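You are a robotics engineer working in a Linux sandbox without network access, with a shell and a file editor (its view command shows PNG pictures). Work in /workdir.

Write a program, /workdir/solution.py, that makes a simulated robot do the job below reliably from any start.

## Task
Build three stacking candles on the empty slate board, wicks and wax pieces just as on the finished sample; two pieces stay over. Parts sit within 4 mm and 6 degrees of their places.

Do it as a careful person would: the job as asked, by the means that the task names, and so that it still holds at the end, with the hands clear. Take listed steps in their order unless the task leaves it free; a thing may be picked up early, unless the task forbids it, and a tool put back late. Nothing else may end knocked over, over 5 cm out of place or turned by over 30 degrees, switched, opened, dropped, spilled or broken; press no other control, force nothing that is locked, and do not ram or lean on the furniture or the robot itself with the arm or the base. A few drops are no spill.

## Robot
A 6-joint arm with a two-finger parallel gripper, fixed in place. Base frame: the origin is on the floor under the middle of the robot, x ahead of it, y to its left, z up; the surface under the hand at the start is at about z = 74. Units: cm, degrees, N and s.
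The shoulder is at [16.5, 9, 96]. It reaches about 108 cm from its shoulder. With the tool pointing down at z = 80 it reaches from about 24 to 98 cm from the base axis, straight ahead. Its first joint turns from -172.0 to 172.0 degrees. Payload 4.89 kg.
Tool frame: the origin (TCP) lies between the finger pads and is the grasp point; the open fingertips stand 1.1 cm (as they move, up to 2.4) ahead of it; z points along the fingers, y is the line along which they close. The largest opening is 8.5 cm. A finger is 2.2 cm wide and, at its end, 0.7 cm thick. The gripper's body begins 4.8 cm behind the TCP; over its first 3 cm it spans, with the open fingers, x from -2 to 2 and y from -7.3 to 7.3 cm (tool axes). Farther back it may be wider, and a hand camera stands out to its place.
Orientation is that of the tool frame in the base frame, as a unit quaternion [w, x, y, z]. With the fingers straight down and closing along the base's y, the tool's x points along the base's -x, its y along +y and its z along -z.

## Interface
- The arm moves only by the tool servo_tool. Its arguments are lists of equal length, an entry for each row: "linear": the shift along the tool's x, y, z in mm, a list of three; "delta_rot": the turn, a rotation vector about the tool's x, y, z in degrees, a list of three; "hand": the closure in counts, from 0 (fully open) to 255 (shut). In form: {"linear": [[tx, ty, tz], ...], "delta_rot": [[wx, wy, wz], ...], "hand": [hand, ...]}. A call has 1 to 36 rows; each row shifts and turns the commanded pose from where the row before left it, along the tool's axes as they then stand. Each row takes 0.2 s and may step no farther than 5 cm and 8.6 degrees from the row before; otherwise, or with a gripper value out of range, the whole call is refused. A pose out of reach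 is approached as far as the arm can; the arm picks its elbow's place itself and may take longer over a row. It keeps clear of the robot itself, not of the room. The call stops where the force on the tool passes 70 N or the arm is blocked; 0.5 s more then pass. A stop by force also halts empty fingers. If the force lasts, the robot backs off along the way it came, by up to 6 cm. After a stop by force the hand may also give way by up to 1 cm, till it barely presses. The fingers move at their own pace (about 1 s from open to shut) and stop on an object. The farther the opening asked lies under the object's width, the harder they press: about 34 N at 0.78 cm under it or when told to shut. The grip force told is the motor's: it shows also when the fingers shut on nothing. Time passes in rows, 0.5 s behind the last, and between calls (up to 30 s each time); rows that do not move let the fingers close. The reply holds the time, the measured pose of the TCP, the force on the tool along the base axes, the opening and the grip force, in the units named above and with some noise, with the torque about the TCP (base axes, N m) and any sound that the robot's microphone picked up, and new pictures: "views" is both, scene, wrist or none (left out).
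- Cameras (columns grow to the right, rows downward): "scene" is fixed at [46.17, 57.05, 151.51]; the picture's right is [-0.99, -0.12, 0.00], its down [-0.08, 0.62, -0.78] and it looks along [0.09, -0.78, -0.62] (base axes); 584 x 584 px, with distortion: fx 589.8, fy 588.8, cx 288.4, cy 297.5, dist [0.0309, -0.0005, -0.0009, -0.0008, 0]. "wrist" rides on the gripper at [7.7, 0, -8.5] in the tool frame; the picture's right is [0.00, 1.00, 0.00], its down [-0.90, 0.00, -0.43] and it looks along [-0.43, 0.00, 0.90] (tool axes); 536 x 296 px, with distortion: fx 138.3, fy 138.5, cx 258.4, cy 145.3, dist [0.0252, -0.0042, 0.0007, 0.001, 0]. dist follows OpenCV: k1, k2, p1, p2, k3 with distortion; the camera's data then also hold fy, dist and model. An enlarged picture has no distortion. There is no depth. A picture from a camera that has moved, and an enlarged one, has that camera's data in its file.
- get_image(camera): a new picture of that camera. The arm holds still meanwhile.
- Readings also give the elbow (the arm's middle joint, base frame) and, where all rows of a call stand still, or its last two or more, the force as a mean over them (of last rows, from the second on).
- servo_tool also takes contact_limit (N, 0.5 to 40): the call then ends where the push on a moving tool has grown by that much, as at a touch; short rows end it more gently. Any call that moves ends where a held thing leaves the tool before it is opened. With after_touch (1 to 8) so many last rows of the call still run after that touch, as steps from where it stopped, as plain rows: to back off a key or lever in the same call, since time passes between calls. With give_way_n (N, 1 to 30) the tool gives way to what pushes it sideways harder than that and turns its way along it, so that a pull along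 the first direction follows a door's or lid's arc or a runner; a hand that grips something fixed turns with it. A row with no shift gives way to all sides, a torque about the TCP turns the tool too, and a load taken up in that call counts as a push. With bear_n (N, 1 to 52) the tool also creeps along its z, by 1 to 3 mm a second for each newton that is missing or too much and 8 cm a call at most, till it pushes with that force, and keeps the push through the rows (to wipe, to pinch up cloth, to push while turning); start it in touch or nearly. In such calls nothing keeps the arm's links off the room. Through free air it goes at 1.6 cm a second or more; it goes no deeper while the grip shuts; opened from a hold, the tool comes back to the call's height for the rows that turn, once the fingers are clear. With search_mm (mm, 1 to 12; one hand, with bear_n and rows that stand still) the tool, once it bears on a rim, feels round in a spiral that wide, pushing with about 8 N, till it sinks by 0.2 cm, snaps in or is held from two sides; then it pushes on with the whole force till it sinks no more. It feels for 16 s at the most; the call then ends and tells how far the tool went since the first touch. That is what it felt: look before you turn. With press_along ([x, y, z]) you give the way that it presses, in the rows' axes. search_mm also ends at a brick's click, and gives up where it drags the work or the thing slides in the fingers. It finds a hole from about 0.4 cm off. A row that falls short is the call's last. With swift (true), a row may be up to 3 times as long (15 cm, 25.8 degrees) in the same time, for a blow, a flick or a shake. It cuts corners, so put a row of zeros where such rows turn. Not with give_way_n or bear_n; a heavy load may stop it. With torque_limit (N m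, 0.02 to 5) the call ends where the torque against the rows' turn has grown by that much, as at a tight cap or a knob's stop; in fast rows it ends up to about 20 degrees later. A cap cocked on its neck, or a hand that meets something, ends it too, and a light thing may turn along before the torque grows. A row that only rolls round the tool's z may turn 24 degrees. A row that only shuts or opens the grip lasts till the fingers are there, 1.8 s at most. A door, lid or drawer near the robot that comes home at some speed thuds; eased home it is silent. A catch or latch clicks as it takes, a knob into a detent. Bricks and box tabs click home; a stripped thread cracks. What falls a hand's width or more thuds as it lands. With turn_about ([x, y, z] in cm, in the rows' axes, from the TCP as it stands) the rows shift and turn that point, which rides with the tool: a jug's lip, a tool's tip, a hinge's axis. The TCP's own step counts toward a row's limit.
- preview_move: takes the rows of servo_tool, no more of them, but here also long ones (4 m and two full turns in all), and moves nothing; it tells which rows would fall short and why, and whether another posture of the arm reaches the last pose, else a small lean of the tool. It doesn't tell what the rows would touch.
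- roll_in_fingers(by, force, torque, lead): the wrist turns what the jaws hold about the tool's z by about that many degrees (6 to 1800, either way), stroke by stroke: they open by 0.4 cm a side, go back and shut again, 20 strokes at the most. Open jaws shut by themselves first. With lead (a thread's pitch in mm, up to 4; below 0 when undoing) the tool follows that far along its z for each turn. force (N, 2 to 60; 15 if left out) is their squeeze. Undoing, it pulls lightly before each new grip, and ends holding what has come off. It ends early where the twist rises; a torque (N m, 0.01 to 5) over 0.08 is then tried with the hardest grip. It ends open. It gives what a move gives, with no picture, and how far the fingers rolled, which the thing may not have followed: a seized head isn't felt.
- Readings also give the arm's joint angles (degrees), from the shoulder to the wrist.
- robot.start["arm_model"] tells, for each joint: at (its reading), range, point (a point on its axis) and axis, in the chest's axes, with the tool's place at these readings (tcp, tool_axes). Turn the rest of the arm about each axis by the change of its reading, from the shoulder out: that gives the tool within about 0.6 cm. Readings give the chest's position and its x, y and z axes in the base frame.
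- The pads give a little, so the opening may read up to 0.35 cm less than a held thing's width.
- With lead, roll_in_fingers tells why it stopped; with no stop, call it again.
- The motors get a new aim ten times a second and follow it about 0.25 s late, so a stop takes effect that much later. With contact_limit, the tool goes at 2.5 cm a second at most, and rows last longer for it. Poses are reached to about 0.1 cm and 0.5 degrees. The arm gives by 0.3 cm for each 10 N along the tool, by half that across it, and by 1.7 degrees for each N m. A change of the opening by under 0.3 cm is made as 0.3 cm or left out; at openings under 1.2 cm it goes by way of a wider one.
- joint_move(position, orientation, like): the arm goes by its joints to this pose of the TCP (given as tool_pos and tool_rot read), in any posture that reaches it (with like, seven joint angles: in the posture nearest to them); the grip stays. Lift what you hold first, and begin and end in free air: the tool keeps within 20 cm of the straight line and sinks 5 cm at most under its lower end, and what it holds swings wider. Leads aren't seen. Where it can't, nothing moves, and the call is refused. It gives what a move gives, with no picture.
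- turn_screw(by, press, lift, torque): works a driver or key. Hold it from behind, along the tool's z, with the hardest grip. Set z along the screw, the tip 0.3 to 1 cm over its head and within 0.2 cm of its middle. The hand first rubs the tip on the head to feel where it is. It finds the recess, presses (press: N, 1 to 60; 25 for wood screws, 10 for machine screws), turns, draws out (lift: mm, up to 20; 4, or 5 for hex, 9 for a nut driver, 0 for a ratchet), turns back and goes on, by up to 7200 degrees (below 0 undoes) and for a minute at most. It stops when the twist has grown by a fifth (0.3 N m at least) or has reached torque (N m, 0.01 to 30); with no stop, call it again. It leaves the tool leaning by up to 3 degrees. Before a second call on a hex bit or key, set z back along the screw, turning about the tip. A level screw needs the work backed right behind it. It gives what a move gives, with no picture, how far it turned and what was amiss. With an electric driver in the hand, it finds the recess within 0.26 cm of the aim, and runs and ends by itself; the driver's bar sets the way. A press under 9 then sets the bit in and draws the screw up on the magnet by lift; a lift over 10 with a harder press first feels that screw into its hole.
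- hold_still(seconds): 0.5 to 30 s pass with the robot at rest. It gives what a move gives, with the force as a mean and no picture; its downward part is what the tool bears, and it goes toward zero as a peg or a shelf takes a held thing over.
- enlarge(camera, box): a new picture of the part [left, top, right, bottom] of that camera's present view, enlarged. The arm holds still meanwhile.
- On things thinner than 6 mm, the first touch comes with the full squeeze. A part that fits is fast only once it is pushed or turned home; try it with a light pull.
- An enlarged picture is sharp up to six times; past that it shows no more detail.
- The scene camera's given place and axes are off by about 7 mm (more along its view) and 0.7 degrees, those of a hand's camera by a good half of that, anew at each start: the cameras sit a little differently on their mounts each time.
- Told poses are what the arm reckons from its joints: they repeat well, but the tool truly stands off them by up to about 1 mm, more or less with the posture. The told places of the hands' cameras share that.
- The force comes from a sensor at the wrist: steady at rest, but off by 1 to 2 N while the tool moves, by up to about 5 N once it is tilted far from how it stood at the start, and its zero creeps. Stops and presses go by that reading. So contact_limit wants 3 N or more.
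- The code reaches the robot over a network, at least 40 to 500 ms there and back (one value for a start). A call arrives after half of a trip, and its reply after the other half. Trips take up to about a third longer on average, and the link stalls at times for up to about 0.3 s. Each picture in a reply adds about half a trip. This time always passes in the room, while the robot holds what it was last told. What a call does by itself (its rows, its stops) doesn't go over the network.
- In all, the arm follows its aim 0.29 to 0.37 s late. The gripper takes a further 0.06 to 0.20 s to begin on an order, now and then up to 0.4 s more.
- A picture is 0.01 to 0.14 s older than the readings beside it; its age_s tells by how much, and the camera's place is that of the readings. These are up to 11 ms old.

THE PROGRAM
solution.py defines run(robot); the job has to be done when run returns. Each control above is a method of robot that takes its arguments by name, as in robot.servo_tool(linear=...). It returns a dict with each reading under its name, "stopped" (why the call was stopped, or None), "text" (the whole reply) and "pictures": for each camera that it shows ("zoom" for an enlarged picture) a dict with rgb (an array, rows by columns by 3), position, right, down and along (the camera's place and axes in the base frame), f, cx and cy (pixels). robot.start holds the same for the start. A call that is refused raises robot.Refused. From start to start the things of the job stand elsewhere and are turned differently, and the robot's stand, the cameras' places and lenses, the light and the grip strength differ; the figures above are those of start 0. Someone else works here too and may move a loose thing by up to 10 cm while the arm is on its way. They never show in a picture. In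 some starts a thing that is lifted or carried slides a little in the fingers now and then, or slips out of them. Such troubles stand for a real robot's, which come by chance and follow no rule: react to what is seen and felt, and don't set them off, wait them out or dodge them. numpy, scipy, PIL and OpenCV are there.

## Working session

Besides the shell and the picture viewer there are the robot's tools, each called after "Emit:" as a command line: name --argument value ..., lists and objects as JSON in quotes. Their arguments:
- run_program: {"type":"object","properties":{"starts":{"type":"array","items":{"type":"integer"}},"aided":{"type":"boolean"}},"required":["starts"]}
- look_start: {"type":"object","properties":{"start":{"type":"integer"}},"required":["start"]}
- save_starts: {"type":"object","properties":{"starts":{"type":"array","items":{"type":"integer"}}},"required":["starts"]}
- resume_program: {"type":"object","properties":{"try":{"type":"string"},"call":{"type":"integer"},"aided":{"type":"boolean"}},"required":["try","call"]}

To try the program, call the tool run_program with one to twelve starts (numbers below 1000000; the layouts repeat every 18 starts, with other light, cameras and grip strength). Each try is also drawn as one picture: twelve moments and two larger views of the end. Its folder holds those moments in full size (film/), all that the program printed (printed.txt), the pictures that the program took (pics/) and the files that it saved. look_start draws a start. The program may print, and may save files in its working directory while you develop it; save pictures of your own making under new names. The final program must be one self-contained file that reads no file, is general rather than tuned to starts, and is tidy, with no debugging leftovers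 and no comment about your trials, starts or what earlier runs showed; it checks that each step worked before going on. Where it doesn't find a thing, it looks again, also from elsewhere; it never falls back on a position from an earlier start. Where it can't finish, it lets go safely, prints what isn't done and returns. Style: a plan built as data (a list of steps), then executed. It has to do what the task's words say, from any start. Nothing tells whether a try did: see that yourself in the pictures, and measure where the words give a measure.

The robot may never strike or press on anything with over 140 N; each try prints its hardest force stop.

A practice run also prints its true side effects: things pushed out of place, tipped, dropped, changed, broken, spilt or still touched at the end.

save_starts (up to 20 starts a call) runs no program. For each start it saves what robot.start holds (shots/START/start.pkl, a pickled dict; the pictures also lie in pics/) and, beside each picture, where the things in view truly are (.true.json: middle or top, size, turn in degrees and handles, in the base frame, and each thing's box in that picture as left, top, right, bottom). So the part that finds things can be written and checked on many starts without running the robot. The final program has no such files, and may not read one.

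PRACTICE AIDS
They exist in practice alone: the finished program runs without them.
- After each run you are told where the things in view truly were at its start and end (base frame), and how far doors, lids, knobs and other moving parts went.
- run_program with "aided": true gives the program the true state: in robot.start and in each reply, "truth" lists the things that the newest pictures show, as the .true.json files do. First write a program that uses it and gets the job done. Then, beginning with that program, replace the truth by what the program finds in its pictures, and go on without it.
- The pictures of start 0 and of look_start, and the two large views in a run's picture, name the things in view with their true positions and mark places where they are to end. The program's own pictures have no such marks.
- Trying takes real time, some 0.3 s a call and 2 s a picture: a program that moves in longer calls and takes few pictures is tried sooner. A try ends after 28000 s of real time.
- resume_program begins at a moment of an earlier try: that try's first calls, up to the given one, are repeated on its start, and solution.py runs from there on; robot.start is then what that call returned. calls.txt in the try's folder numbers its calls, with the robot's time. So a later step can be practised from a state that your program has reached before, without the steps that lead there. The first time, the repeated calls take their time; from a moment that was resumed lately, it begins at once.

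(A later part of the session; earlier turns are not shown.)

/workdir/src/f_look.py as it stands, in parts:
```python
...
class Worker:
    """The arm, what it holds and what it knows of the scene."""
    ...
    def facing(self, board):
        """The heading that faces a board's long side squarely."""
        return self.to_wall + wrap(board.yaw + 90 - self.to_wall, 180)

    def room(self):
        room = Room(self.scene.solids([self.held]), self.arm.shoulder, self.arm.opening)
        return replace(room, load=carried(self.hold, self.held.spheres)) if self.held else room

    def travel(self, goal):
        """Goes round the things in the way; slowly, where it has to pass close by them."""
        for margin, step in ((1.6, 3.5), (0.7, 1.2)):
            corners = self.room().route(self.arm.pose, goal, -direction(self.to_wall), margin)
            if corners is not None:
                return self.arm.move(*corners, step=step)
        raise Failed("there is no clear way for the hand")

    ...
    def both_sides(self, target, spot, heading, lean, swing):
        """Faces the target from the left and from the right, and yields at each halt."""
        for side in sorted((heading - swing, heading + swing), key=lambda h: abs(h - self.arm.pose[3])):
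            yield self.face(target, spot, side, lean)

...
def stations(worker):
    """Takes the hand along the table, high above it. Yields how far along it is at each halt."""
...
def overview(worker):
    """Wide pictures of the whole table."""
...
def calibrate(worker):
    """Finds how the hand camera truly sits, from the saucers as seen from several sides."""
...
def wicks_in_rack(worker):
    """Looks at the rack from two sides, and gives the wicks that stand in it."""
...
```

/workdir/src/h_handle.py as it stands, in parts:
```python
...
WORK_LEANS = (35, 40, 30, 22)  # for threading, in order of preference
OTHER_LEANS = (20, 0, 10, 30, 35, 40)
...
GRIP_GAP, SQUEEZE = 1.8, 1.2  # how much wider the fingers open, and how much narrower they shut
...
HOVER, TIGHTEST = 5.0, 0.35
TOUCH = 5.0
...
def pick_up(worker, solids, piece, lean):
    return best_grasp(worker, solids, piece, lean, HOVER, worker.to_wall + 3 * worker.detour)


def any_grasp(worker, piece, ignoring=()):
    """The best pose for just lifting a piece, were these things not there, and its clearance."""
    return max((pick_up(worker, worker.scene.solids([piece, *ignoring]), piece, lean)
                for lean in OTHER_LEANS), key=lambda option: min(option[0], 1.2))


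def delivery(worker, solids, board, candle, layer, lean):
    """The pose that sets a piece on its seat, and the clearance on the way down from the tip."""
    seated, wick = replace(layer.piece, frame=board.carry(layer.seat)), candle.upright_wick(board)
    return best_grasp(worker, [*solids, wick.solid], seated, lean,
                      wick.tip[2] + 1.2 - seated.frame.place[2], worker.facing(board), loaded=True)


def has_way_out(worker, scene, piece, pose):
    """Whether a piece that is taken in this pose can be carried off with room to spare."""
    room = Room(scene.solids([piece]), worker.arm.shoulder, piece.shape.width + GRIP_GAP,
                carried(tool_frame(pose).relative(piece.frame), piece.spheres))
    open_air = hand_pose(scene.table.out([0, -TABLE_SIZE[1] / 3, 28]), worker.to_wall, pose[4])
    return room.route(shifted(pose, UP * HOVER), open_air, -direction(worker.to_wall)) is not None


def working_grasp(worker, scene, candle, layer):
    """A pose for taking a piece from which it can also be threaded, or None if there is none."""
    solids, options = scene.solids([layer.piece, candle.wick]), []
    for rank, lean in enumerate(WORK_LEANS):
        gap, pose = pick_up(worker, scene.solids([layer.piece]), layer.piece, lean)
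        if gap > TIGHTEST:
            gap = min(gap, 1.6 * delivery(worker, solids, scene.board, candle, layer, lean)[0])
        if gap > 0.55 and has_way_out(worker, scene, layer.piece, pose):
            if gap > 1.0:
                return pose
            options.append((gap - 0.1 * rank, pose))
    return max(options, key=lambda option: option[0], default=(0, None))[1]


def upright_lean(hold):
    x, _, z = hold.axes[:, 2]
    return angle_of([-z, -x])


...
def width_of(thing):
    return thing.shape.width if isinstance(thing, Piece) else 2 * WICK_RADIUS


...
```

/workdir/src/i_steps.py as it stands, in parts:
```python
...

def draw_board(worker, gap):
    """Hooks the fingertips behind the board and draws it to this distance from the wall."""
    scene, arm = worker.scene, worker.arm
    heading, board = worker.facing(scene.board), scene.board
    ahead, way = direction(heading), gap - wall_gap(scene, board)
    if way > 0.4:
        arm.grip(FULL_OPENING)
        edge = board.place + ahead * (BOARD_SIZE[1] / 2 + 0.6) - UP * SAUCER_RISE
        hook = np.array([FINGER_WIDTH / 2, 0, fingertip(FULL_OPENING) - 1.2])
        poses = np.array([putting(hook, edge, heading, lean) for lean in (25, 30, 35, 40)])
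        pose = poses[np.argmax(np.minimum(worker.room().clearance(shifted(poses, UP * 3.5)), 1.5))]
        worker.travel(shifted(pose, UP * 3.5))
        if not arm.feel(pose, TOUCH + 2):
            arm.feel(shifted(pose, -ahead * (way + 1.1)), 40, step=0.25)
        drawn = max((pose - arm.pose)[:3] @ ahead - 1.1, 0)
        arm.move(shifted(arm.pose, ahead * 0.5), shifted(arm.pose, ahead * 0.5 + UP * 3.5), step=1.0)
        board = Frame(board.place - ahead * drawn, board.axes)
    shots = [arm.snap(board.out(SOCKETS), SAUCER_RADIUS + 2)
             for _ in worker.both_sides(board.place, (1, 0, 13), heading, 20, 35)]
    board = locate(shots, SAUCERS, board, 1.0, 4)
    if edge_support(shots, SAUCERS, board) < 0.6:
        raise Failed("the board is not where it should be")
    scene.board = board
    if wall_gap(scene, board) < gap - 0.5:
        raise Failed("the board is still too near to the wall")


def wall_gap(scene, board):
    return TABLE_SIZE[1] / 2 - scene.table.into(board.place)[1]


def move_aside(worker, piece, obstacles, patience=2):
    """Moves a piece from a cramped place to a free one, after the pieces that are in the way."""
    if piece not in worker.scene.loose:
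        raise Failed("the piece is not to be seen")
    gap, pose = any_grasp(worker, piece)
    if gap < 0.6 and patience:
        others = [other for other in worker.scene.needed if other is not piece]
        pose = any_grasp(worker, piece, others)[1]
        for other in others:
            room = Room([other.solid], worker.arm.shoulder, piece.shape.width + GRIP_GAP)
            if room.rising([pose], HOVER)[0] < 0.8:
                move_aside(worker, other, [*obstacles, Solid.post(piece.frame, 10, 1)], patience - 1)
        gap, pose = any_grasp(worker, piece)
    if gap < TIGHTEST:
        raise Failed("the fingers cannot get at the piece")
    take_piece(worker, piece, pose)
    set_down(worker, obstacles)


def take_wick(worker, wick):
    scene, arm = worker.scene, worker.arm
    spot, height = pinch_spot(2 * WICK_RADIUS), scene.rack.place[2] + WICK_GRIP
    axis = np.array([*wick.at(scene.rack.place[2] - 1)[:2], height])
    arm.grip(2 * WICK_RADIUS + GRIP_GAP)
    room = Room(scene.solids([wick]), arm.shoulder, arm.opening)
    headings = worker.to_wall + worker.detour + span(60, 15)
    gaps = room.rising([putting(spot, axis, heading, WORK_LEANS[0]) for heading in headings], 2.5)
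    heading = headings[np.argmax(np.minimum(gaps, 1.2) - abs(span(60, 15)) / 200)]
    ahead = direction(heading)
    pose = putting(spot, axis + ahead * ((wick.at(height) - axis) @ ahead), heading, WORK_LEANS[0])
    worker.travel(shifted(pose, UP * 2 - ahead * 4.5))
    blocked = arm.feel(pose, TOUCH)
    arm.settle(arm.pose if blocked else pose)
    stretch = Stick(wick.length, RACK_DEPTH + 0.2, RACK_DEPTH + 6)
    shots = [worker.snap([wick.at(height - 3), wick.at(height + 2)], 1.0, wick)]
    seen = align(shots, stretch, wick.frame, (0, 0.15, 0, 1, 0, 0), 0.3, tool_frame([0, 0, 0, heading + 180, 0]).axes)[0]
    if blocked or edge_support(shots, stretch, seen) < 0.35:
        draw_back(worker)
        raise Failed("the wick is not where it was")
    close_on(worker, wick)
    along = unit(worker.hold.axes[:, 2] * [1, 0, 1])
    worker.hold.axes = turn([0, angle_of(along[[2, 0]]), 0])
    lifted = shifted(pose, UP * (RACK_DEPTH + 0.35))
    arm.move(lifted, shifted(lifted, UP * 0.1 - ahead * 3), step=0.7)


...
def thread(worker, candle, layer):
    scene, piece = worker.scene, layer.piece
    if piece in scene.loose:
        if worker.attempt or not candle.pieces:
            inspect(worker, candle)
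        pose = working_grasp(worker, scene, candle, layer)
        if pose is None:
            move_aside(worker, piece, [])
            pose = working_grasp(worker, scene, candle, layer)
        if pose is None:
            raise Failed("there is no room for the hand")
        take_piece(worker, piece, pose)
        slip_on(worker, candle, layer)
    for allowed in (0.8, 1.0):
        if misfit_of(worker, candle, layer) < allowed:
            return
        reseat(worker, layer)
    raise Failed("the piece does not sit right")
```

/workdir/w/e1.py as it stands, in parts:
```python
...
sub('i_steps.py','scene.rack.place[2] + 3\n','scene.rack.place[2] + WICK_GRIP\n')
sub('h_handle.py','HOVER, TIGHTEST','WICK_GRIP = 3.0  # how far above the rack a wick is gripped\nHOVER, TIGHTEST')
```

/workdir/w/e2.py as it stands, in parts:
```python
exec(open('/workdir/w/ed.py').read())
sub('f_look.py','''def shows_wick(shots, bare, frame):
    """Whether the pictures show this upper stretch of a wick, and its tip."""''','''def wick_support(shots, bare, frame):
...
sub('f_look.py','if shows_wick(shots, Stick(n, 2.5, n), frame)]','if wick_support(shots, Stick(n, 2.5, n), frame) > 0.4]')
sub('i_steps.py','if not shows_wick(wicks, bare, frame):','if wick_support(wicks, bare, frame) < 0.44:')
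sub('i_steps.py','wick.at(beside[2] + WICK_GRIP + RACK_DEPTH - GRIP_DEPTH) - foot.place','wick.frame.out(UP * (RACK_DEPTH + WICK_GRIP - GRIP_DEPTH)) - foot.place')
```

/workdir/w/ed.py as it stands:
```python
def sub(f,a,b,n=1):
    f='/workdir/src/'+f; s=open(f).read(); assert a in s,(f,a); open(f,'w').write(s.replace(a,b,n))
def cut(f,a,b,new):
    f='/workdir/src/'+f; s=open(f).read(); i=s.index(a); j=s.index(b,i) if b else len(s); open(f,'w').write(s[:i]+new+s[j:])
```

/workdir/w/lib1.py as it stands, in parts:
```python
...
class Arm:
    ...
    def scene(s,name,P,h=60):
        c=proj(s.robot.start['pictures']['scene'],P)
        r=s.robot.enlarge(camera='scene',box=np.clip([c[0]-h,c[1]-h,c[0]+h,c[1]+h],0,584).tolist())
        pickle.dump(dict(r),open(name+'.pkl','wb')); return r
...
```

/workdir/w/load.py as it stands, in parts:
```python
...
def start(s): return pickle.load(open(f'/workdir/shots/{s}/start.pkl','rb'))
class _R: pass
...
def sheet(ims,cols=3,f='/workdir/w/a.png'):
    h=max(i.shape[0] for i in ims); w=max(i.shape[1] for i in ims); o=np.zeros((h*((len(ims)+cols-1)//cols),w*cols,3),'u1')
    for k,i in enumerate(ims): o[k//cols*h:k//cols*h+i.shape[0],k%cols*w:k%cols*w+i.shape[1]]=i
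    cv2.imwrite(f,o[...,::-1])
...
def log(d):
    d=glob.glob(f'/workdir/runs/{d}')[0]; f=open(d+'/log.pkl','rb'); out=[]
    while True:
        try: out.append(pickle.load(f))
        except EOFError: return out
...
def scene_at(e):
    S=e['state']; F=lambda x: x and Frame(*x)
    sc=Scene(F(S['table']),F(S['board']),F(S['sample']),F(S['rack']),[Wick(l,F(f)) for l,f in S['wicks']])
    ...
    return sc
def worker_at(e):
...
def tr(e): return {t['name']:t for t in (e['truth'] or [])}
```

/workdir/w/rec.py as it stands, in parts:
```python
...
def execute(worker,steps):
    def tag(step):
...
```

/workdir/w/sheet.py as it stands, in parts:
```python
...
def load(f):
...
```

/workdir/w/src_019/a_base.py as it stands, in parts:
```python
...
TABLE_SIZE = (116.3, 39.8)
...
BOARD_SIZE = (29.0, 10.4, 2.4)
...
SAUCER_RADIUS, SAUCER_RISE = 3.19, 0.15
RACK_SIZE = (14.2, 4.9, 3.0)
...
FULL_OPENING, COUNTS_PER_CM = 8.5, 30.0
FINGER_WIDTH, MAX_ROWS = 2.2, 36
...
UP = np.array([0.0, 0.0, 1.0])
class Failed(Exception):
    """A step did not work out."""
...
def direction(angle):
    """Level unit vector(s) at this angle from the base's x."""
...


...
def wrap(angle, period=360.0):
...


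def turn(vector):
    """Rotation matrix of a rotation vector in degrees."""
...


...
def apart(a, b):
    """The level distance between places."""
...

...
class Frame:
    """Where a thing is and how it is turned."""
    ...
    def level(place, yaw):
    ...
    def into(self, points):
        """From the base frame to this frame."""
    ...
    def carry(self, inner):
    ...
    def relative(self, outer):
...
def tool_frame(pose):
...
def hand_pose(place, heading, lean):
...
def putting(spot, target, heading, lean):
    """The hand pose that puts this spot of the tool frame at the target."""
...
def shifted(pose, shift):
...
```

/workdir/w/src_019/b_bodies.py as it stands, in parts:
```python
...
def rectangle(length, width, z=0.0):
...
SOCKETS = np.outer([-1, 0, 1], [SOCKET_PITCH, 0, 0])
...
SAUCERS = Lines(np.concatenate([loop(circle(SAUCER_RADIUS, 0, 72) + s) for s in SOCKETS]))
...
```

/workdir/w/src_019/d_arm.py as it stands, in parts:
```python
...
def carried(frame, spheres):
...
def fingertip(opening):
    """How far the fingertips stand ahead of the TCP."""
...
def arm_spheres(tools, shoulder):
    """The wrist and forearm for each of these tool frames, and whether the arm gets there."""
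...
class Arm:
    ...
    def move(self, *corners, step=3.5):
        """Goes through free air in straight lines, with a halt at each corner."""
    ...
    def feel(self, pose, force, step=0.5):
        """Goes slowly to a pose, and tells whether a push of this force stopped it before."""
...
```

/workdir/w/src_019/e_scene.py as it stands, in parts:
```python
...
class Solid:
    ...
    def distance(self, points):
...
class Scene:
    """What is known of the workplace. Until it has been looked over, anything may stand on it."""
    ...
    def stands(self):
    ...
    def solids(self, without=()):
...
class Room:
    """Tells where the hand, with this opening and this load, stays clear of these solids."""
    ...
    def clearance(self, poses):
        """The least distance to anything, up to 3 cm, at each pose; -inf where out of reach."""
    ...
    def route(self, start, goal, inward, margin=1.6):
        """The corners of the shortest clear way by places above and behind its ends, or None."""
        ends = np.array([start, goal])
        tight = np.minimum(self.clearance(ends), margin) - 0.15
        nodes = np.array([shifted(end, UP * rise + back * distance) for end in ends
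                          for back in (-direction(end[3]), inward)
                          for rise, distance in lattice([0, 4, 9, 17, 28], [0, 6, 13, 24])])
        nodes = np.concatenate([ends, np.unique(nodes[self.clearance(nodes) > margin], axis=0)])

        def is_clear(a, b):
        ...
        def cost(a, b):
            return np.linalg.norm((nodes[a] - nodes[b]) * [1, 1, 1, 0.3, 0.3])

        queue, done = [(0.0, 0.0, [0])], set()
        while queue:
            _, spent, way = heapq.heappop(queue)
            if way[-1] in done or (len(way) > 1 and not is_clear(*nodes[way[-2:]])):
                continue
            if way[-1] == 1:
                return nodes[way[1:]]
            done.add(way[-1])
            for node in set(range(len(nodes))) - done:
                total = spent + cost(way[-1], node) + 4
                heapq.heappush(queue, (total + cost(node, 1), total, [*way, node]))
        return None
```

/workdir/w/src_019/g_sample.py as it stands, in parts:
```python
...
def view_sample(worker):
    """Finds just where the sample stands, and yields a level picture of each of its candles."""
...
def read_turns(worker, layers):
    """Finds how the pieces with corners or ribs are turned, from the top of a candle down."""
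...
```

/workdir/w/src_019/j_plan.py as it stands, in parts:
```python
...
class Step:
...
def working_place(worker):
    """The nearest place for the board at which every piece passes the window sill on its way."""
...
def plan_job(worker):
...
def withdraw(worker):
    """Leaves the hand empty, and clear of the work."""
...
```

```bash
cd /workdir; grep -h -A14 "stand the wick" runs/020_start7/notes.txt | cut -c1-200 | head -44; grep -h -E "check_foot pic.*lean|FAILED|check_hold" runs/020_start10/notes.txt | cut -c1-200
```

```text
#172 t=306 stand the wick of candle 3 
    align take_wick pic 85 Stick [-0.02 -0.02  0.  ] rot [-0.1  0.1  0. ]
    edge_support take_wick pic 85 Stick 0.74
    close_on take_wick pic 85 width 0.60 pose [ 63.03 -21.88  81.15 -45.13  35.14]
  #181 ['follow', 'feel', 'check_foot', 'check_foot'] STOP stopped in row 19: the force on the tool changed by as much as was asked; the commanded pose now lies on the r [43.5, -41.84, 82.72] [-0.4, -
    align check_foot pic 86 Stick [ 0.02 -0.02  0.  ] rot [0. 0. 0.]
    align check_foot pic 86 Lines [-0.06  0.07  0.  ] rot [0. 0. 0.]
    edge_support check_foot pic 86 Lines 0.77
    check_foot pic 86 [ 0.05 -0.02 -0.08] lean 36.6
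    align inspect pic 90 Lines [-0.11  0.08  0.  ] rot [ 0.  0. -0.]
    edge_support inspect pic 90 Lines 0.63
    align inspect pic 90 Stick [-0.01  0.01  0.02] rot [0. 0. 0.]
    wick_support inspect pic 90 0.71
#196 t=355 stand the wick of candle 1 
    align take_wick pic 91 Stick [-0.01 -0.01  0.  ] rot [ 0. -0. -0.]
    edge_support take_wick pic 91 Stick 0.80
    close_on take_wick pic 91 width 0.60 pose [ 66.74 -25.25  81.16 -45.07  35.1 ]
  #204 ['follow', 'feel', 'check_foot', 'check_foot'] STOP stopped in row 20: the force on the tool changed by as much as was asked; the commanded pose now lies on the r [56.99, -28.48, 82.71] [-0.4, 
    align check_foot pic 92 Stick [-0.   -0.03  0.  ] rot [0. 0. 0.]
    align check_foot pic 92 Lines [-0.02  0.09  0.  ] rot [0. 0. 0.]
    edge_support check_foot pic 92 Lines 0.72
    check_foot pic 92 [ 0.04 -0.01 -0.06] lean 36.8
    align inspect pic 96 Lines [-0.05  0.16  0.  ] rot [ 0.  0. -0.]
    edge_support inspect pic 96 Lines 0.60
    align inspect pic 96 Stick [ 0.03 -0.    0.05] rot [ 0.  -0.1  0. ]
    wick_support inspect pic 96 0.75
#217 t=399 stand the wick of candle 2 
    align take_wick pic 97 Stick [0.04 0.04 0.  ] rot [-0.1  0.1  0. ]
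    edge_support take_wick pic 97 Stick 0.80
    close_on take_wick pic 97 width 0.60 pose [ 70.32 -28.5   81.15 -45.28  34.59]
  #228 ['follow', 'feel', 'check_foot', 'check_foot'] STOP stopped in row 19: the force on the tool changed by as much as was asked; the commanded pose now lies on the r [50.15, -35.1, 82.75] [0.4, -1
    align check_foot pic 98 Stick [ 0.03 -0.01  0.  ] rot [0. 0. 0.]
    align check_foot pic 98 Lines [ 0.04 -0.09  0.  ] rot [0. 0. 0.]
    edge_support check_foot pic 98 Lines 0.72
    check_foot pic 98 [-0.06  0.03 -0.08] lean 34.9
    align inspect pic 102 Lines [-0.02 -0.06  0.  ] rot [0. 0. 0.]
    edge_support inspect pic 102 Lines 0.65
    align inspect pic 102 Stick [0.   0.   0.02] rot [ 0. -0. -0.]
    wick_support inspect pic 102 0.67
#243 t=452 put the disc, piece 1, on candle 1 
    align inspect pic 106 Lines [ 0.01 -0.02  0.  ] rot [ 0.  0. -0.]
    check_hold pic 78 drum [-0.07  0.02  0.05] lean 28.7
    check_foot pic 80 [-0.03  0.02 -0.03] lean 37.8
    check_foot pic 86 [-0.05 -0.   -0.01] lean 37.7
    check_foot pic 92 [-0.19 -0.01 -0.03] lean 37.1
    check_hold pic 103 disc [-0.04  0.02 -0.  ] lean 34.4
    check_hold pic 110 cube [-0.04  0.01  0.  ] lean 33.6
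    check_hold pic 117 drum [-0.01  0.02  0.06] lean 33.3
    check_hold pic 124 cone [-0.01  0.    0.02] lean 34.0
    check_hold pic 135 cube [-0.  0.  0.] lean 34.8
    check_hold pic 142 ball [-0.07  0.01 -0.  ] lean 34.9
  FAILED the piece is not where it was ['thread', 'take_piece']
    check_hold pic 161 drum [-0.02 -0.    0.05] lean 33.2
    check_hold pic 168 cube [-0.05  0.01  0.02] lean 34.5
    check_hold pic 175 ball [ 0.02  0.01 -0.01] lean 35.0
    check_hold pic 186 drum [-0.1   0.01  0.05] lean 32.9
    check_hold pic 193 disc [ 0.06  0.   -0.01] lean 35.4
    check_hold pic 200 ball [0.04 0.02 0.01] lean 34.6
    check_hold pic 207 hexagon [-0.01 -0.   -0.01] lean 33.9
    check_hold pic 214 cone [0.05 0.01 0.02] lean 34.2
```

```bash
cd /workdir; cat > w/t4.py <<'E'
exec(open('/workdir/w/load.py').read())
S={}
for k in range(18):
    d=('017' if k<6 else '018' if k<10 else '019')+'_start%d'%k
    e=[e for e in log(d) if e['state']['candles']][0]; e=dict(state=e['state'],opening=e['opening']); S[k]=e
    sc=scene_at(e); T=sc.table
    f=lambda F:'(%5.1f %5.1f %4.0f)'%(*T.into(F.place)[:2],wrap(F.yaw-T.yaw))
    st=start(k)
    print(k,'tyaw %4.0f'%T.yaw,'shoulder',T.into(e['state']['shoulder']).round(1),'board',f(sc.board),'sample',f(sc.sample),'rack',f(sc.rack),'tool',T.into(st['tool_pos']).round(0))
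pickle.dump(S,open('w/layouts.pkl','wb'))
E
python w/t4.py
```

```text
0 tyaw -135 shoulder [  4.7 -56.3  22. ] board ( -0.1   0.7    0) sample ( 39.1   6.6    1) rack (-18.7  -0.7   90) tool [-4. -1. 34.]
1 tyaw -135 shoulder [ -0.5 -76.1  22. ] board ( -0.2   0.9   -0) sample ( 34.6  11.8    1) rack (-20.6   1.3   85) tool [  3. -22.  29.]
2 tyaw -135 shoulder [ -0.2 -60.9  22. ] board ( -1.0   1.8   -1) sample ( 36.3  10.6   -4) rack (-20.6   1.4   84) tool [-23. -30.  26.]
3 tyaw -135 shoulder [  4.2 -61.3  22. ] board (  0.5   1.0    1) sample ( 36.0  10.8   -3) rack (-20.4  -1.6   98) tool [-29. -29.  27.]
4 tyaw -135 shoulder [ 13.7 -65.6  22. ] board ( -2.3   0.6    2) sample ( 30.1  12.5    1) rack (-21.9   0.5   83) tool [ 35. -24.  30.]
5 tyaw -135 shoulder [ -5.2 -71.1  22. ] board (  2.7   7.7   -0) sample ( 35.4  11.4    1) rack (-18.9   0.0   98) tool [-11. -28.  34.]
6 tyaw -135 shoulder [  5.2 -61.3  22. ] board (  0.4   1.8    0) sample ( 35.2  10.2    4) rack (-18.7  -7.6   89) tool [-18. -24.  28.]
7 tyaw -135 shoulder [  4.1 -56.3  22. ] board ( -0.6   0.8    0) sample ( 39.1   8.5  -11) rack (-20.9   5.1   93) tool [ 35. -15.  29.]
8 tyaw -135 shoulder [ -1.2 -75.8  22. ] board ( -1.0   3.2    3) sample ( 30.2  10.3   -1) rack (-21.9  -4.6   93) tool [  9. -31.  25.]
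9 tyaw -135 shoulder [ -1.5 -66.1  22. ] board ( -1.8   5.4  174) sample ( 35.9  10.0    5) rack (-22.6  -1.3   94) tool [ 31. -16.  30.]
10 tyaw -135 shoulder [  4.2 -75.8  22. ] board ( -0.1  -1.9    1) sample ( 39.1  11.8   -1) rack (-20.2   0.8   89) tool [ 24. -34.  36.]
11 tyaw -135 shoulder [ -0.4 -71.1  22. ] board (  1.6   9.3 -174) sample ( 37.3  10.4    4) rack (-18.6  -1.9   96) tool [-33. -32.  32.]
12 tyaw -135 shoulder [ 15.  -61.5  22. ] board (  1.7  -0.5    1) sample ( 32.2   9.7    1) rack (-20.3   0.2   96) tool [  8. -11.  25.]
13 tyaw -135 shoulder [  9.1 -71.1  22. ] board (  0.6  -0.5    0) sample ( 36.5   9.1    8) rack (-21.9   1.1   84) tool [ 36. -30.  34.]
14 tyaw -135 shoulder [ -0.9 -75.9  22. ] board (  1.1   0.1   -3) sample ( 35.5  11.4   -2) rack (-21.0   4.7   76) tool [  4. -31.  30.]
15 tyaw -135 shoulder [  9.  -70.7  22. ] board (  0.1   2.3   -1) sample ( 33.8  11.6    2) rack (-20.5   2.7   83) tool [ -2. -23.  35.]
16 tyaw -135 shoulder [  8.9 -70.9  22. ] board ( -0.9  10.3  173) sample ( 37.7  11.2   -3) rack (-22.3   3.6   93) tool [ 35. -28.  36.]
17 tyaw -135 shoulder [ 13.8 -70.9  22. ] board ( -2.0   1.5   -1) sample ( 38.8   9.4    5) rack (-22.3  -1.1   91) tool [ 24. -22.  31.]
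```

```bash
cd /workdir; cat > w/kin.py <<'E'
"""Kinematic dry run of the whole plan on random layouts (vision is stubbed)."""
exec(open('/workdir/w/load.py').read())
import traceback, io, contextlib
LAY=pickle.load(open('/workdir/w/layouts.pkl','rb'))
def layout(seed):
    r=np.random.default_rng(seed); sc=scene_at(LAY[0]); sh=LAY[0]['state']['shoulder']
    if seed<18: return scene_at(LAY[seed]),sh,hand_pose(start(seed)['tool_pos'],0,0)
    R=turn(UP*-135); T=Frame(sh-R@[r.uniform(-6,16),r.uniform(-77,-56),22],R); old=sc.rack
    sc.table=T
    mk=lambda x,y,yaw,z: Frame.level([*T.out([x,y,0])[:2],z],T.yaw+yaw)
    sc.board=mk(r.uniform(-2.5,2.7),r.choice([r.uniform(-2,3),r.uniform(3,10.5)],p=[.7,.3]),r.normal(0,3)+180*(r.random()<.17),sc.board.place[2])
    sc.sample=mk(r.uniform(30,39),r.uniform(6.5,12.5),r.normal(0,4),sc.sample.place[2])
    sc.rack=mk(r.uniform(-22.6,-18.6),r.uniform(-7.6,5.1),90+r.normal(0,6),old.place[2])
    for w in sc.wicks: w.frame=sc.rack.carry(old.relative(w.frame))
    need=sc.needed; spare=[p for p in sc.kit if p not in need]; done=[]
    for p,xy in zip(spare,[(-29.7,-3.7),(-0.7,-12.7)]): p.frame=mk(*xy,0,74); done.append(p)
    for p in need:
        while True:
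            f=mk(r.uniform(-50,47),r.uniform(-17.5,14.7),r.uniform(0,360),74)
            if all(apart(f.place,q.frame.place)>6.4 for q in done) and all(s.distance(f.place+UP)>4 for s in sc.stands()) and apart(f.place,sh)<92: break
        p.frame=f; done.append(p)
    return sc,sh,hand_pose(T.out([r.uniform(-35,35),r.uniform(-34,-11),r.uniform(25,36)]),0,0)
class Dummy:
    def __init__(s,p): s.camera=Frame(p)
    def behind(s,c): return s
    def corrected(s,m): return s
class KArm(Arm):
    def __init__(s,w,sh,pose): s.w=w; s.shoulder=sh; s._pose=pose; s._open=8.5; s.mount=np.zeros(7); s.robot=_R(); s.robot.Refused=KeyError; s.worst=(9,''); s.rows=0
    tool=property(lambda s: tool_frame(s._pose)); pose=property(lambda s:s._pose.copy()); opening=property(lambda s:s._open)
    def follow(s,poses,**o):
        poses=np.array(poses); s.rows+=len(poses); w=s.w
        if s.check:
            by=[f.name for f in traceback.extract_stack()][-6:-1]
            sol=[x for x in w.scene.solids([w.held])]
            if 'draw_board' in by and 'travel' not in by: sol=w.scene.room()[1:]
            g=Room(sol,s.shoulder,s._open).clearance(poses).min()
            if 'take_wick' in by and 'travel' not in by or 'draw_back' in by: g=max(g,0) if g>-0.7 else g
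            if g<s.worst[0]: s.worst=(round(float(g),2),TAG[0],by[-4:])
        s._pose=poses[-1].copy()
        if sys._getframe(2).f_code.co_name=='check_foot' and o: s._pose[2]+=1.2; return 'touch'
    def grip(s,o):
        f=sys._getframe(1); s._open=width_of(f.f_locals['thing']) if f.f_code.co_name=='close_on' else min(o,8.5)
    def pause(s): pass
    def snap(s,p,m): return Dummy(s.tool.out([7.7,0,-8.5]))
TAG=['']
locate=lambda sh,m,f,*a:f
align=lambda sh,m,f,*a,**k:(f,np.zeros(7))
edge_support=lambda *a:1.0
scan=lambda sh,m,t,p,s:Frame(p.mean(axis=0),t[0])
fit_wick=lambda sh,m,foot:Frame(foot)
find_pieces=lambda w:list(stations(w))
def dry(seed):
    sc,sh,pose=layout(seed); w=Worker.__new__(Worker); w.scene=Scene(sc.table); w.attempt=0; w.held=w.hold=None; w.arm=KArm(w,sh,pose); w.arm.check=False
    def first(w):
        w.scene=Scene(sc.table); overview(w); w.scene=replace(sc,loose=[],candles=[]); w.arm.check=True; calibrate(w)
    def wicks(w): wicks_in_rack(w)
    def pieces(w): find_pieces(w); w.scene=sc
    def sample(w):
        list(view_sample(w))
        for c in sc.candles: read_turns(w,c.layers)
    def tag(s):
        def act(w,*a): TAG[0]=s.title; s.action(w,*a)
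        return replace(s,action=act)
    out=io.StringIO(); t=time.process_time(); plan=[]
    with contextlib.redirect_stdout(out):
        left=execute(w,[tag(Step(f.__name__,f)) for f in (first,wicks,pieces,sample)])
        if not left: plan=plan_job(w); left=execute(w,[tag(s) for s in plan])
        withdraw(w)
    msg=out.getvalue().strip().split('\n')
    print(seed,'FAIL' if left else 'ok',[s.title.split()[0][0]+s.title.split()[2][:3] for s in plan[:-17]],'worst',w.arm.worst if w.arm.worst[0]<0.05 else w.arm.worst[0],'cpu %.0f'%(time.process_time()-t),len(msg) if msg[0] else '',msg[0] if not left else msg[-1],flush=True)
    return w
if __name__=='__main__' and len(sys.argv)>1:
    for seed in eval(sys.argv[1]): dry(seed)
E
export OMP_NUM_THREADS=1 OPENBLAS_NUM_THREADS=1; (python w/kin.py "range(0,4)" > w/k1.txt 2>&1 & python w/kin.py "range(100,104)" > w/k2.txt 2>&1; wait); cat w/k1.txt w/k2.txt
```

```text
0 ok ['mdru', 'mbal'] worst 0.15 cpu 31  
1 ok ['mbal'] worst 0.18 cpu 23  
2 ok ['mdru'] worst 0.18 cpu 25  
3 ok ['mcub', 'mdru'] worst 0.18 cpu 21  
100 FAIL ['mcub', 'mdru', 'mbal'] worst 1.76 cpu 36 6 Trouble with 'move a cube to a free place': there is no clear way for the hand.
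101 ok [] worst 0.18 cpu 21  
102 ok ['mcub'] worst 0.18 cpu 26  
103 ok ['mbal'] worst 0.18 cpu 15  
```

```bash
cd /workdir; export OMP_NUM_THREADS=1 OPENBLAS_NUM_THREADS=1; (python w/kin.py "range(104,122)" > w/k1.txt 2>&1 & python w/kin.py "range(122,140)" > w/k2.txt 2>&1; wait); cat w/k1.txt w/k2.txt | cut -c1-230
```

```text
104 ok [] worst 0.18 cpu 11  
105 ok ['mhex'] worst 0.15 cpu 15  
106 ok ['mbal'] worst 0.18 cpu 19  
107 ok ['mcub', 'mbal', 'mbal'] worst 0.11 cpu 23 1 Trouble with 'move a cube to a free place': there is no clear way for the hand.
108 ok ['mcub', 'mcub', 'mbal'] worst 0.18 cpu 20  
109 ok [] worst 0.18 cpu 12  
110 ok [] worst 0.18 cpu 10  
111 ok ['mhex'] worst 0.15 cpu 16  
112 ok ['mdru'] worst 0.15 cpu 14  
113 ok [] worst 0.18 cpu 11  
114 ok ['mdis', 'mcon'] worst 0.18 cpu 19  
115 ok ['mdru', 'mdis', 'mhex'] worst 0.18 cpu 15  
116 ok ['mhex'] worst 0.18 cpu 14  
117 ok ['mdru'] worst 0.18 cpu 19  
118 ok ['mdis', 'mdru', 'mcon'] worst 0.15 cpu 25  
119 ok ['mcub', 'mdis', 'mcon'] worst 0.15 cpu 24  
120 ok [] worst 0.18 cpu 12  
121 ok ['dboa'] worst 0.18 cpu 12  
122 ok ['mcub', 'mdru', 'mbal'] worst 0.18 cpu 19  
123 ok [] worst 0.18 cpu 10  
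124 ok ['dboa'] worst 0.18 cpu 13  
125 ok [] worst 0.18 cpu 14  
126 ok [] worst 0.18 cpu 12  
127 ok ['mdru'] worst 0.18 cpu 14  
128 ok [] worst 0.18 cpu 16  
129 ok ['dboa'] worst 0.18 cpu 13  
130 ok ['mbal', 'mdru'] worst 0.15 cpu 18  
131 ok [] worst 0.18 cpu 10  
132 ok ['mbal'] worst 0.18 cpu 14  
133 ok ['mcub', 'mdis'] worst 0.15 cpu 18  
134 ok [] worst 0.18 cpu 12  
135 ok ['mcon', 'mdis'] worst 0.18 cpu 18  
136 ok ['mcub'] worst 0.18 cpu 15  
137 ok ['mdru'] worst 0.18 cpu 14  
138 ok ['mdis'] worst 0.18 cpu 17  
139 ok ['mcub', 'mhex'] worst 0.15 cpu 18  
```

```bash
cd /workdir; export OMP_NUM_THREADS=1 OPENBLAS_NUM_THREADS=1; (nohup python w/kin.py "range(140,240)" > w/k1.txt 2>&1 &); cat > w/t5.py <<'E'
import sys; A=sys.argv[1:]; sys.argv=sys.argv[:1]
exec(open('/workdir/w/kin.py').read())
_t=Worker.travel
def travel(s,goal):
    try: return _t(s,goal)
    except Failed:
        T=s.scene.table; r=s.room()
        print('  no way',[f.name for f in traceback.extract_stack()][-4:-1],'from',T.into(s.arm.pose[:3]),s.arm.pose[3:]-[s.to_wall,0],'to',T.into(goal[:3]),goal[3:]-[s.to_wall,0],r.clearance([s.arm.pose,goal]),'swing',arm_spheres([tool_frame(goal)],s.arm.shoulder)[2]); raise
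Worker.travel=travel
for seed in eval(A[0]):
    w=dry(seed); T=w.scene.table; sc=layout(seed)[0]
    print('shoulder',T.into(w.arm.shoulder),'board',T.into(sc.board.place),'sample',T.into(sc.sample.place),'rack',T.into(sc.rack.place)); print([(p.shape.name,*T.into(p.frame.place)[:2].round().astype(int).tolist()) for p in sc.kit])
E
python w/t5.py "[100,107]"
```

```text
100 FAIL ['mcub', 'mdru', 'mbal'] worst 1.76 cpu 22 12 Trouble with 'move a cube to a free place': there is no clear way for the hand.
shoulder [ 12.37 -64.47  22.  ] board [-1.   -1.79  2.35] sample [36.19  7.64  2.41] rack [-21.46   0.39   3.01]
[('cone', -42, -10), ('ball', -30, -4), ('drum', -1, 10), ('cone', 19, -15), ('ball', 19, -7), ('disc', 37, -5), ('disc', -37, 3), ('drum', -47, -5), ('drum', 8, -13), ('cube', -20, -16), ('hexagon', -30, 4), ('disc', -1, -13), ('ball', 17, 12), ('ball', 26, -3), ('cube', -18, 11), ('cube', 31, -15)]
107 ok ['mcub', 'mbal', 'mbal'] worst 0.11 cpu 33 2 no way ['move_aside', 'move_aside', 'take_piece'] from [-48.25   1.79   7.76] [-30.  10.] to [-19.5    4.09   7.41] [157.   0.] [2.69 0.49] swing [-33.69]
shoulder [  8.27 -66.97  22.  ] board [0.11 1.67 2.35] sample [31.5  11.4   2.41] rack [-21.72  -7.07   3.01]
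[('cone', -49, -14), ('ball', -30, -4), ('drum', -32, 13), ('cone', 6, -13), ('ball', -40, 7), ('disc', -32, 2), ('disc', -22, 12), ('drum', 29, -12), ('drum', 36, -14), ('cube', -30, -11), ('hexagon', -20, 4), ('disc', -1, -13), ('ball', 1, 13), ('ball', 8, 15), ('cube', -36, -16), ('cube', -27, 6)]
```

```bash
cd /workdir; sed -n 124,134p runs/019_start11/calls.txt | cut -c1-200; cat > w/t6.py <<'E'
exec(open('/workdir/w/load.py').read())
for d in ('019_start11','019_start16','017_start5'):
    L=log(d); g=[e for e in L if 'draw' in e['tag']]
    e0=[e for e in L if e['state']['candles']][0]; w=worker_at(e0); sc=w.scene
    print(d,'gap',wall_gap(sc,sc.board),'target',wall_gap(sc,working_place(w)))
    for e in g+[L[g[-1]['n']+1]]:
        t=tr(e).get('slate candle board'); s=scene_at(e)
        if t: print('  ',e['n'],e['by'][1],'believed %.2f'%wall_gap(s,s.board),'true %.2f'%wall_gap(s,Frame(np.array(t['middle']))))
E
python w/t6.py
```

```text
124 191.2 s enlarge
125 196.0 s servo_tool
126 201.6 s servo_tool
127 204.5 s servo_tool
128 208.8 s servo_tool
129 211.3 s servo_tool
130 214.8 s servo_tool
131 215.1 s enlarge
132 218.7 s servo_tool
133 218.9 s enlarge
134 220.6 s hold_still
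019_start11 gap 10.586279480283231 target 12.97349049395607Traceback (most recent call last):
  File "/workdir/w/t6.py", line 8, in <module>
    if t: print('  ',e['n'],e['by'][1],'believed %.2f'%wall_gap(s,s.board),'true %.2f'%wall_gap(s,Frame(np.array(t['middle']))))
                                                                                                                 ~^^^^^^^^^^
KeyError: 'middle'
```

```bash
cd /workdir; python - <<'E'
exec(open('/workdir/w/load.py').read())
L=log('019_start11'); print(tr(L[80]).get('slate candle board'))
E
sed -i "s/t\['middle'\]/t.get('position',t.get('at'))/" w/t6.py
```

```text
{'name': 'slate candle board', 'centre': [60.1, -57.3, 75.2], 'size': [29.0, 10.4, 2.4], 'yaw': 51.0, 'tilt': 0, 'foot_top_z': [74.0, 76.4]}
```

```bash
cd /workdir; sed -i "s/t.get('position',t.get('at'))/t['centre']/" w/t6.py; python w/t6.py; cat w/k1.txt | cut -c1-200 | grep -v "cpu [0-9]*  $"
```

```text
019_start11 gap 10.586279480283231 target 12.97349049395607
   79 act believed 10.59 true 12.24
   80 act believed 10.59 true 12.24
   81 find_pieces believed 12.20 true 12.24
   82 find_pieces believed 12.20 true 12.24
   83 find_pieces believed 12.20 true 12.24
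   84 find_pieces believed 12.20 true 12.24
   85 find_pieces believed 12.20 true 12.24
   86 recover believed 12.20 true 12.24
   87 recover believed 12.20 true 12.24
   88 act believed 12.20 true 12.74
   89 act believed 12.20 true 12.74
   90 take_wick believed 12.75 true 12.74
019_start16 gap 9.605399161633825 target 13.17749130777851
   76 act believed 9.61 true 11.97
   77 act believed 9.61 true 11.97
   78 find_pieces believed 11.98 true 11.97
   79 find_pieces believed 11.98 true 11.97
   80 find_pieces believed 11.98 true 11.97
   81 find_pieces believed 11.98 true 11.97
   82 find_pieces believed 11.98 true 11.97
   83 recover believed 11.98 true 11.97
   84 recover believed 11.98 true 11.97
   85 recover believed 11.98 true 11.97
   86 recover believed 11.98 true 11.97
   87 act believed 11.98 true 12.89
   88 act believed 11.98 true 12.89
   89 take_wick believed 12.89 true 12.89
017_start5 gap 12.164877587355766 target 13.36486795903918
   77 act believed 12.16 true 13.13
   78 act believed 12.16 true 13.13
   79 take_wick believed 13.03 true 13.13
```

```bash
cd /workdir; cat > w/e3.py <<'E'
exec(open('/workdir/w/ed.py').read())
cut('i_steps.py','def draw_board(','def move_aside(','''def wall_gap(scene, board):
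    return TABLE_SIZE[1] / 2 - scene.table.into(board.place)[1]


def pull_board(worker, way):
    """Hooks the fingertips behind the board, pulls it about this far, and looks where it is."""
    scene, arm, heading = worker.scene, worker.arm, worker.facing(worker.scene.board)
    ahead, slack = direction(heading), 1.1
    arm.grip(FULL_OPENING)
    edge = scene.board.place + ahead * (BOARD_SIZE[1] / 2 + 0.6) - UP * SAUCER_RISE
    hook = np.array([FINGER_WIDTH / 2, 0, fingertip(FULL_OPENING) - 1.2])
    poses = np.array([putting(hook, edge, heading, lean) for lean in (25, 30, 35, 40)])
    pose = poses[np.argmax(np.minimum(worker.room().clearance(shifted(poses, UP * 3.5)), 1.5))]
    worker.travel(shifted(pose, UP * 3.5))
    if not arm.feel(pose, TOUCH + 2):
        arm.feel(shifted(pose, -ahead * (way + slack + 0.6)), 40, step=0.25)
    drawn = max((pose - arm.pose)[:3] @ ahead - slack, 0)
    arm.move(shifted(arm.pose, ahead * 0.5), shifted(arm.pose, ahead * 0.5 + UP * 3.5), step=1.0)
    board = Frame(scene.board.place - ahead * drawn, scene.board.axes)
    shots = [arm.snap(board.out(SOCKETS), SAUCER_RADIUS + 2)
             for _ in worker.both_sides(board.place, (1, 0, 13), heading, 20, 35)]
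    board = locate(shots, SAUCERS, board, 1.5, 4)
    if edge_support(shots, SAUCERS, board) < 0.6:
        raise Failed("the board is not where it should be")
    scene.board = board


def draw_board(worker, gap):
    """Draws the board out to this distance from the wall."""
    for _ in range(4):
        way = gap - wall_gap(worker.scene, worker.scene.board)
        if way < 0.45:
            return
        pull_board(worker, way)
    raise Failed("the board is still too near to the wall")


''')
cut('h_handle.py','def any_grasp(','def delivery(','''def has_way_out(worker, solids, piece, pose, margin):
    """Whether a piece that is taken in this pose can be carried off."""
    room = Room(solids, worker.arm.shoulder, piece.shape.width + GRIP_GAP,
                carried(tool_frame(pose).relative(piece.frame), piece.spheres))
    open_air = hand_pose(worker.scene.table.out([0, -TABLE_SIZE[1] / 3, 28]), worker.to_wall, pose[4])
    return room.route(shifted(pose, UP * HOVER), open_air, -direction(worker.to_wall), margin)


def any_grasp(worker, piece, ignoring=()):
    """The best pose for just carrying a piece off, were these things not there, and its clearance."""
    solids = worker.scene.solids([piece, *ignoring])
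    options = sorted((pick_up(worker, solids, piece, lean) for lean in OTHER_LEANS),
                     key=lambda option: -min(option[0], 1.2))
    return next(((gap, pose) for gap, pose in options
                 if gap > TIGHTEST and has_way_out(worker, solids, piece, pose, 0.8)), (0, None))


''')
cut('h_handle.py','def has_way_out(worker, scene,','def working_grasp(','')
cut('h_handle.py','def working_grasp(','def upright_lean(','''def working_grasp(worker, scene, candle, layer):
    """A pose for taking a piece from which it can also be threaded, or None if there is none."""
    piece, options = layer.piece, []
    solids, beside_wick = scene.solids([piece]), scene.solids([piece, candle.wick])
    for rank, lean in enumerate(WORK_LEANS):
        gap, pose = pick_up(worker, solids, piece, lean)
        if gap > TIGHTEST:
            gap = min(gap, 1.6 * delivery(worker, beside_wick, scene.board, candle, layer, lean)[0])
        if gap > 0.55 and has_way_out(worker, solids, piece, pose, 1.6):
            if gap > 1.0:
                return pose
            options.append((gap - 0.1 * rank, pose))
    return max(options, key=lambda option: option[0], default=(0, None))[1]


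''')
sub('h_handle.py','    return room.route(shifted(pose, UP * HOVER), open_air, -direction(worker.to_wall), margin)','    return bool(room.route(shifted(pose, UP * HOVER), open_air, -direction(worker.to_wall), margin))')
sub('e_scene.py','return nodes[way[1:]]','return list(nodes[way[1:]])')
sub('e_scene.py','above and behind its ends, or None."""','above and behind its ends, if any."""')
sub('e_scene.py','''(total + cost(node, 1), total, [*way, node]))
        return None''','''(total + cost(node, 1), total, [*way, node]))
        return []''')
sub('f_look.py','if corners is not None:','if corners:')
sub('i_steps.py','''        for other in others:
            room''','''        for other in others if pose is not None else ():
            room''')
sub('i_steps.py','''    if gap < TIGHTEST:
        raise Failed("the fingers cannot get at the piece")
    take_piece''','''    if pose is None:
        raise Failed("the fingers cannot get at the piece")
    take_piece''')
E
python w/e3.py; python w/t5.py "[100,107]"; cat w/k1.txt | cut -c1-200 | grep -v "cpu [0-9]*  $"; wc -l w/k1.txt
```

```text
100 FAIL ['mdru', 'mbal'] worst 0.15 cpu 23 6 Trouble with 'put the cube, piece 1, on candle 2': the fingers cannot get at the piece.
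shoulder [ 12.37 -64.47  22.  ] board [-1.   -1.79  2.35] sample [36.19  7.64  2.41] rack [-21.46   0.39   3.01]
[('cone', -42, -10), ('ball', -30, -4), ('drum', -1, 10), ('cone', 19, -15), ('ball', 19, -7), ('disc', 37, -5), ('disc', -37, 3), ('drum', -47, -5), ('drum', 8, -13), ('cube', -20, -16), ('hexagon', -30, 4), ('disc', -1, -13), ('ball', 17, 12), ('ball', 26, -3), ('cube', -18, 11), ('cube', 31, -15)]
107 FAIL ['mcub', 'mbal', 'mbal'] worst 0.11 cpu 18 6 Trouble with 'move a cube to a free place': the fingers cannot get at the piece.
shoulder [  8.27 -66.97  22.  ] board [0.11 1.67 2.35] sample [31.5  11.4   2.41] rack [-21.72  -7.07   3.01]
[('cone', -49, -14), ('ball', -30, -4), ('drum', -32, 13), ('cone', 6, -13), ('ball', -40, 7), ('disc', -32, 2), ('disc', -22, 12), ('drum', 29, -12), ('drum', 36, -14), ('cube', -30, -11), ('hexagon', -20, 4), ('disc', -1, -13), ('ball', 1, 13), ('ball', 8, 15), ('cube', -36, -16), ('cube', -27, 6)]
7 w/k1.txt
```

```bash
cd /workdir; cat > w/t7.py <<'E'
exec(open('/workdir/w/load.py').read())
LAY=pickle.load(open('/workdir/w/layouts.pkl','rb'))
im=np.full((480,1280,3),255,'u1'); P=lambda q:(int(640+q[0]*10),int(240-q[1]*10))
cv2.rectangle(im,P((-58,-20)),P((58,20)),(0,0,0)); cv2.line(im,P((-58,10.7)),P((58,10.7)),(0,0,200))
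for k,e in LAY.items():
    sc=scene_at(e); T=sc.table
    for f,s in ((sc.board,BOARD_SIZE),(sc.sample,BOARD_SIZE),(sc.rack,RACK_SIZE)):
        cv2.polylines(im,[np.int32([P(q) for q in T.into(f.out(rectangle(*s[:2])[:,0]))])],True,(190,190,190))
for k,e in LAY.items():
    sc=scene_at(e); T=sc.table
    for p in sc.needed: cv2.putText(im,str(k),P(T.into(p.frame.place)),0,.35,(200,0,0) if p.shape.name=='cube' else (0,0,0))
sheet([im],1)
E
python w/t7.py
```

```text
(no output)
```

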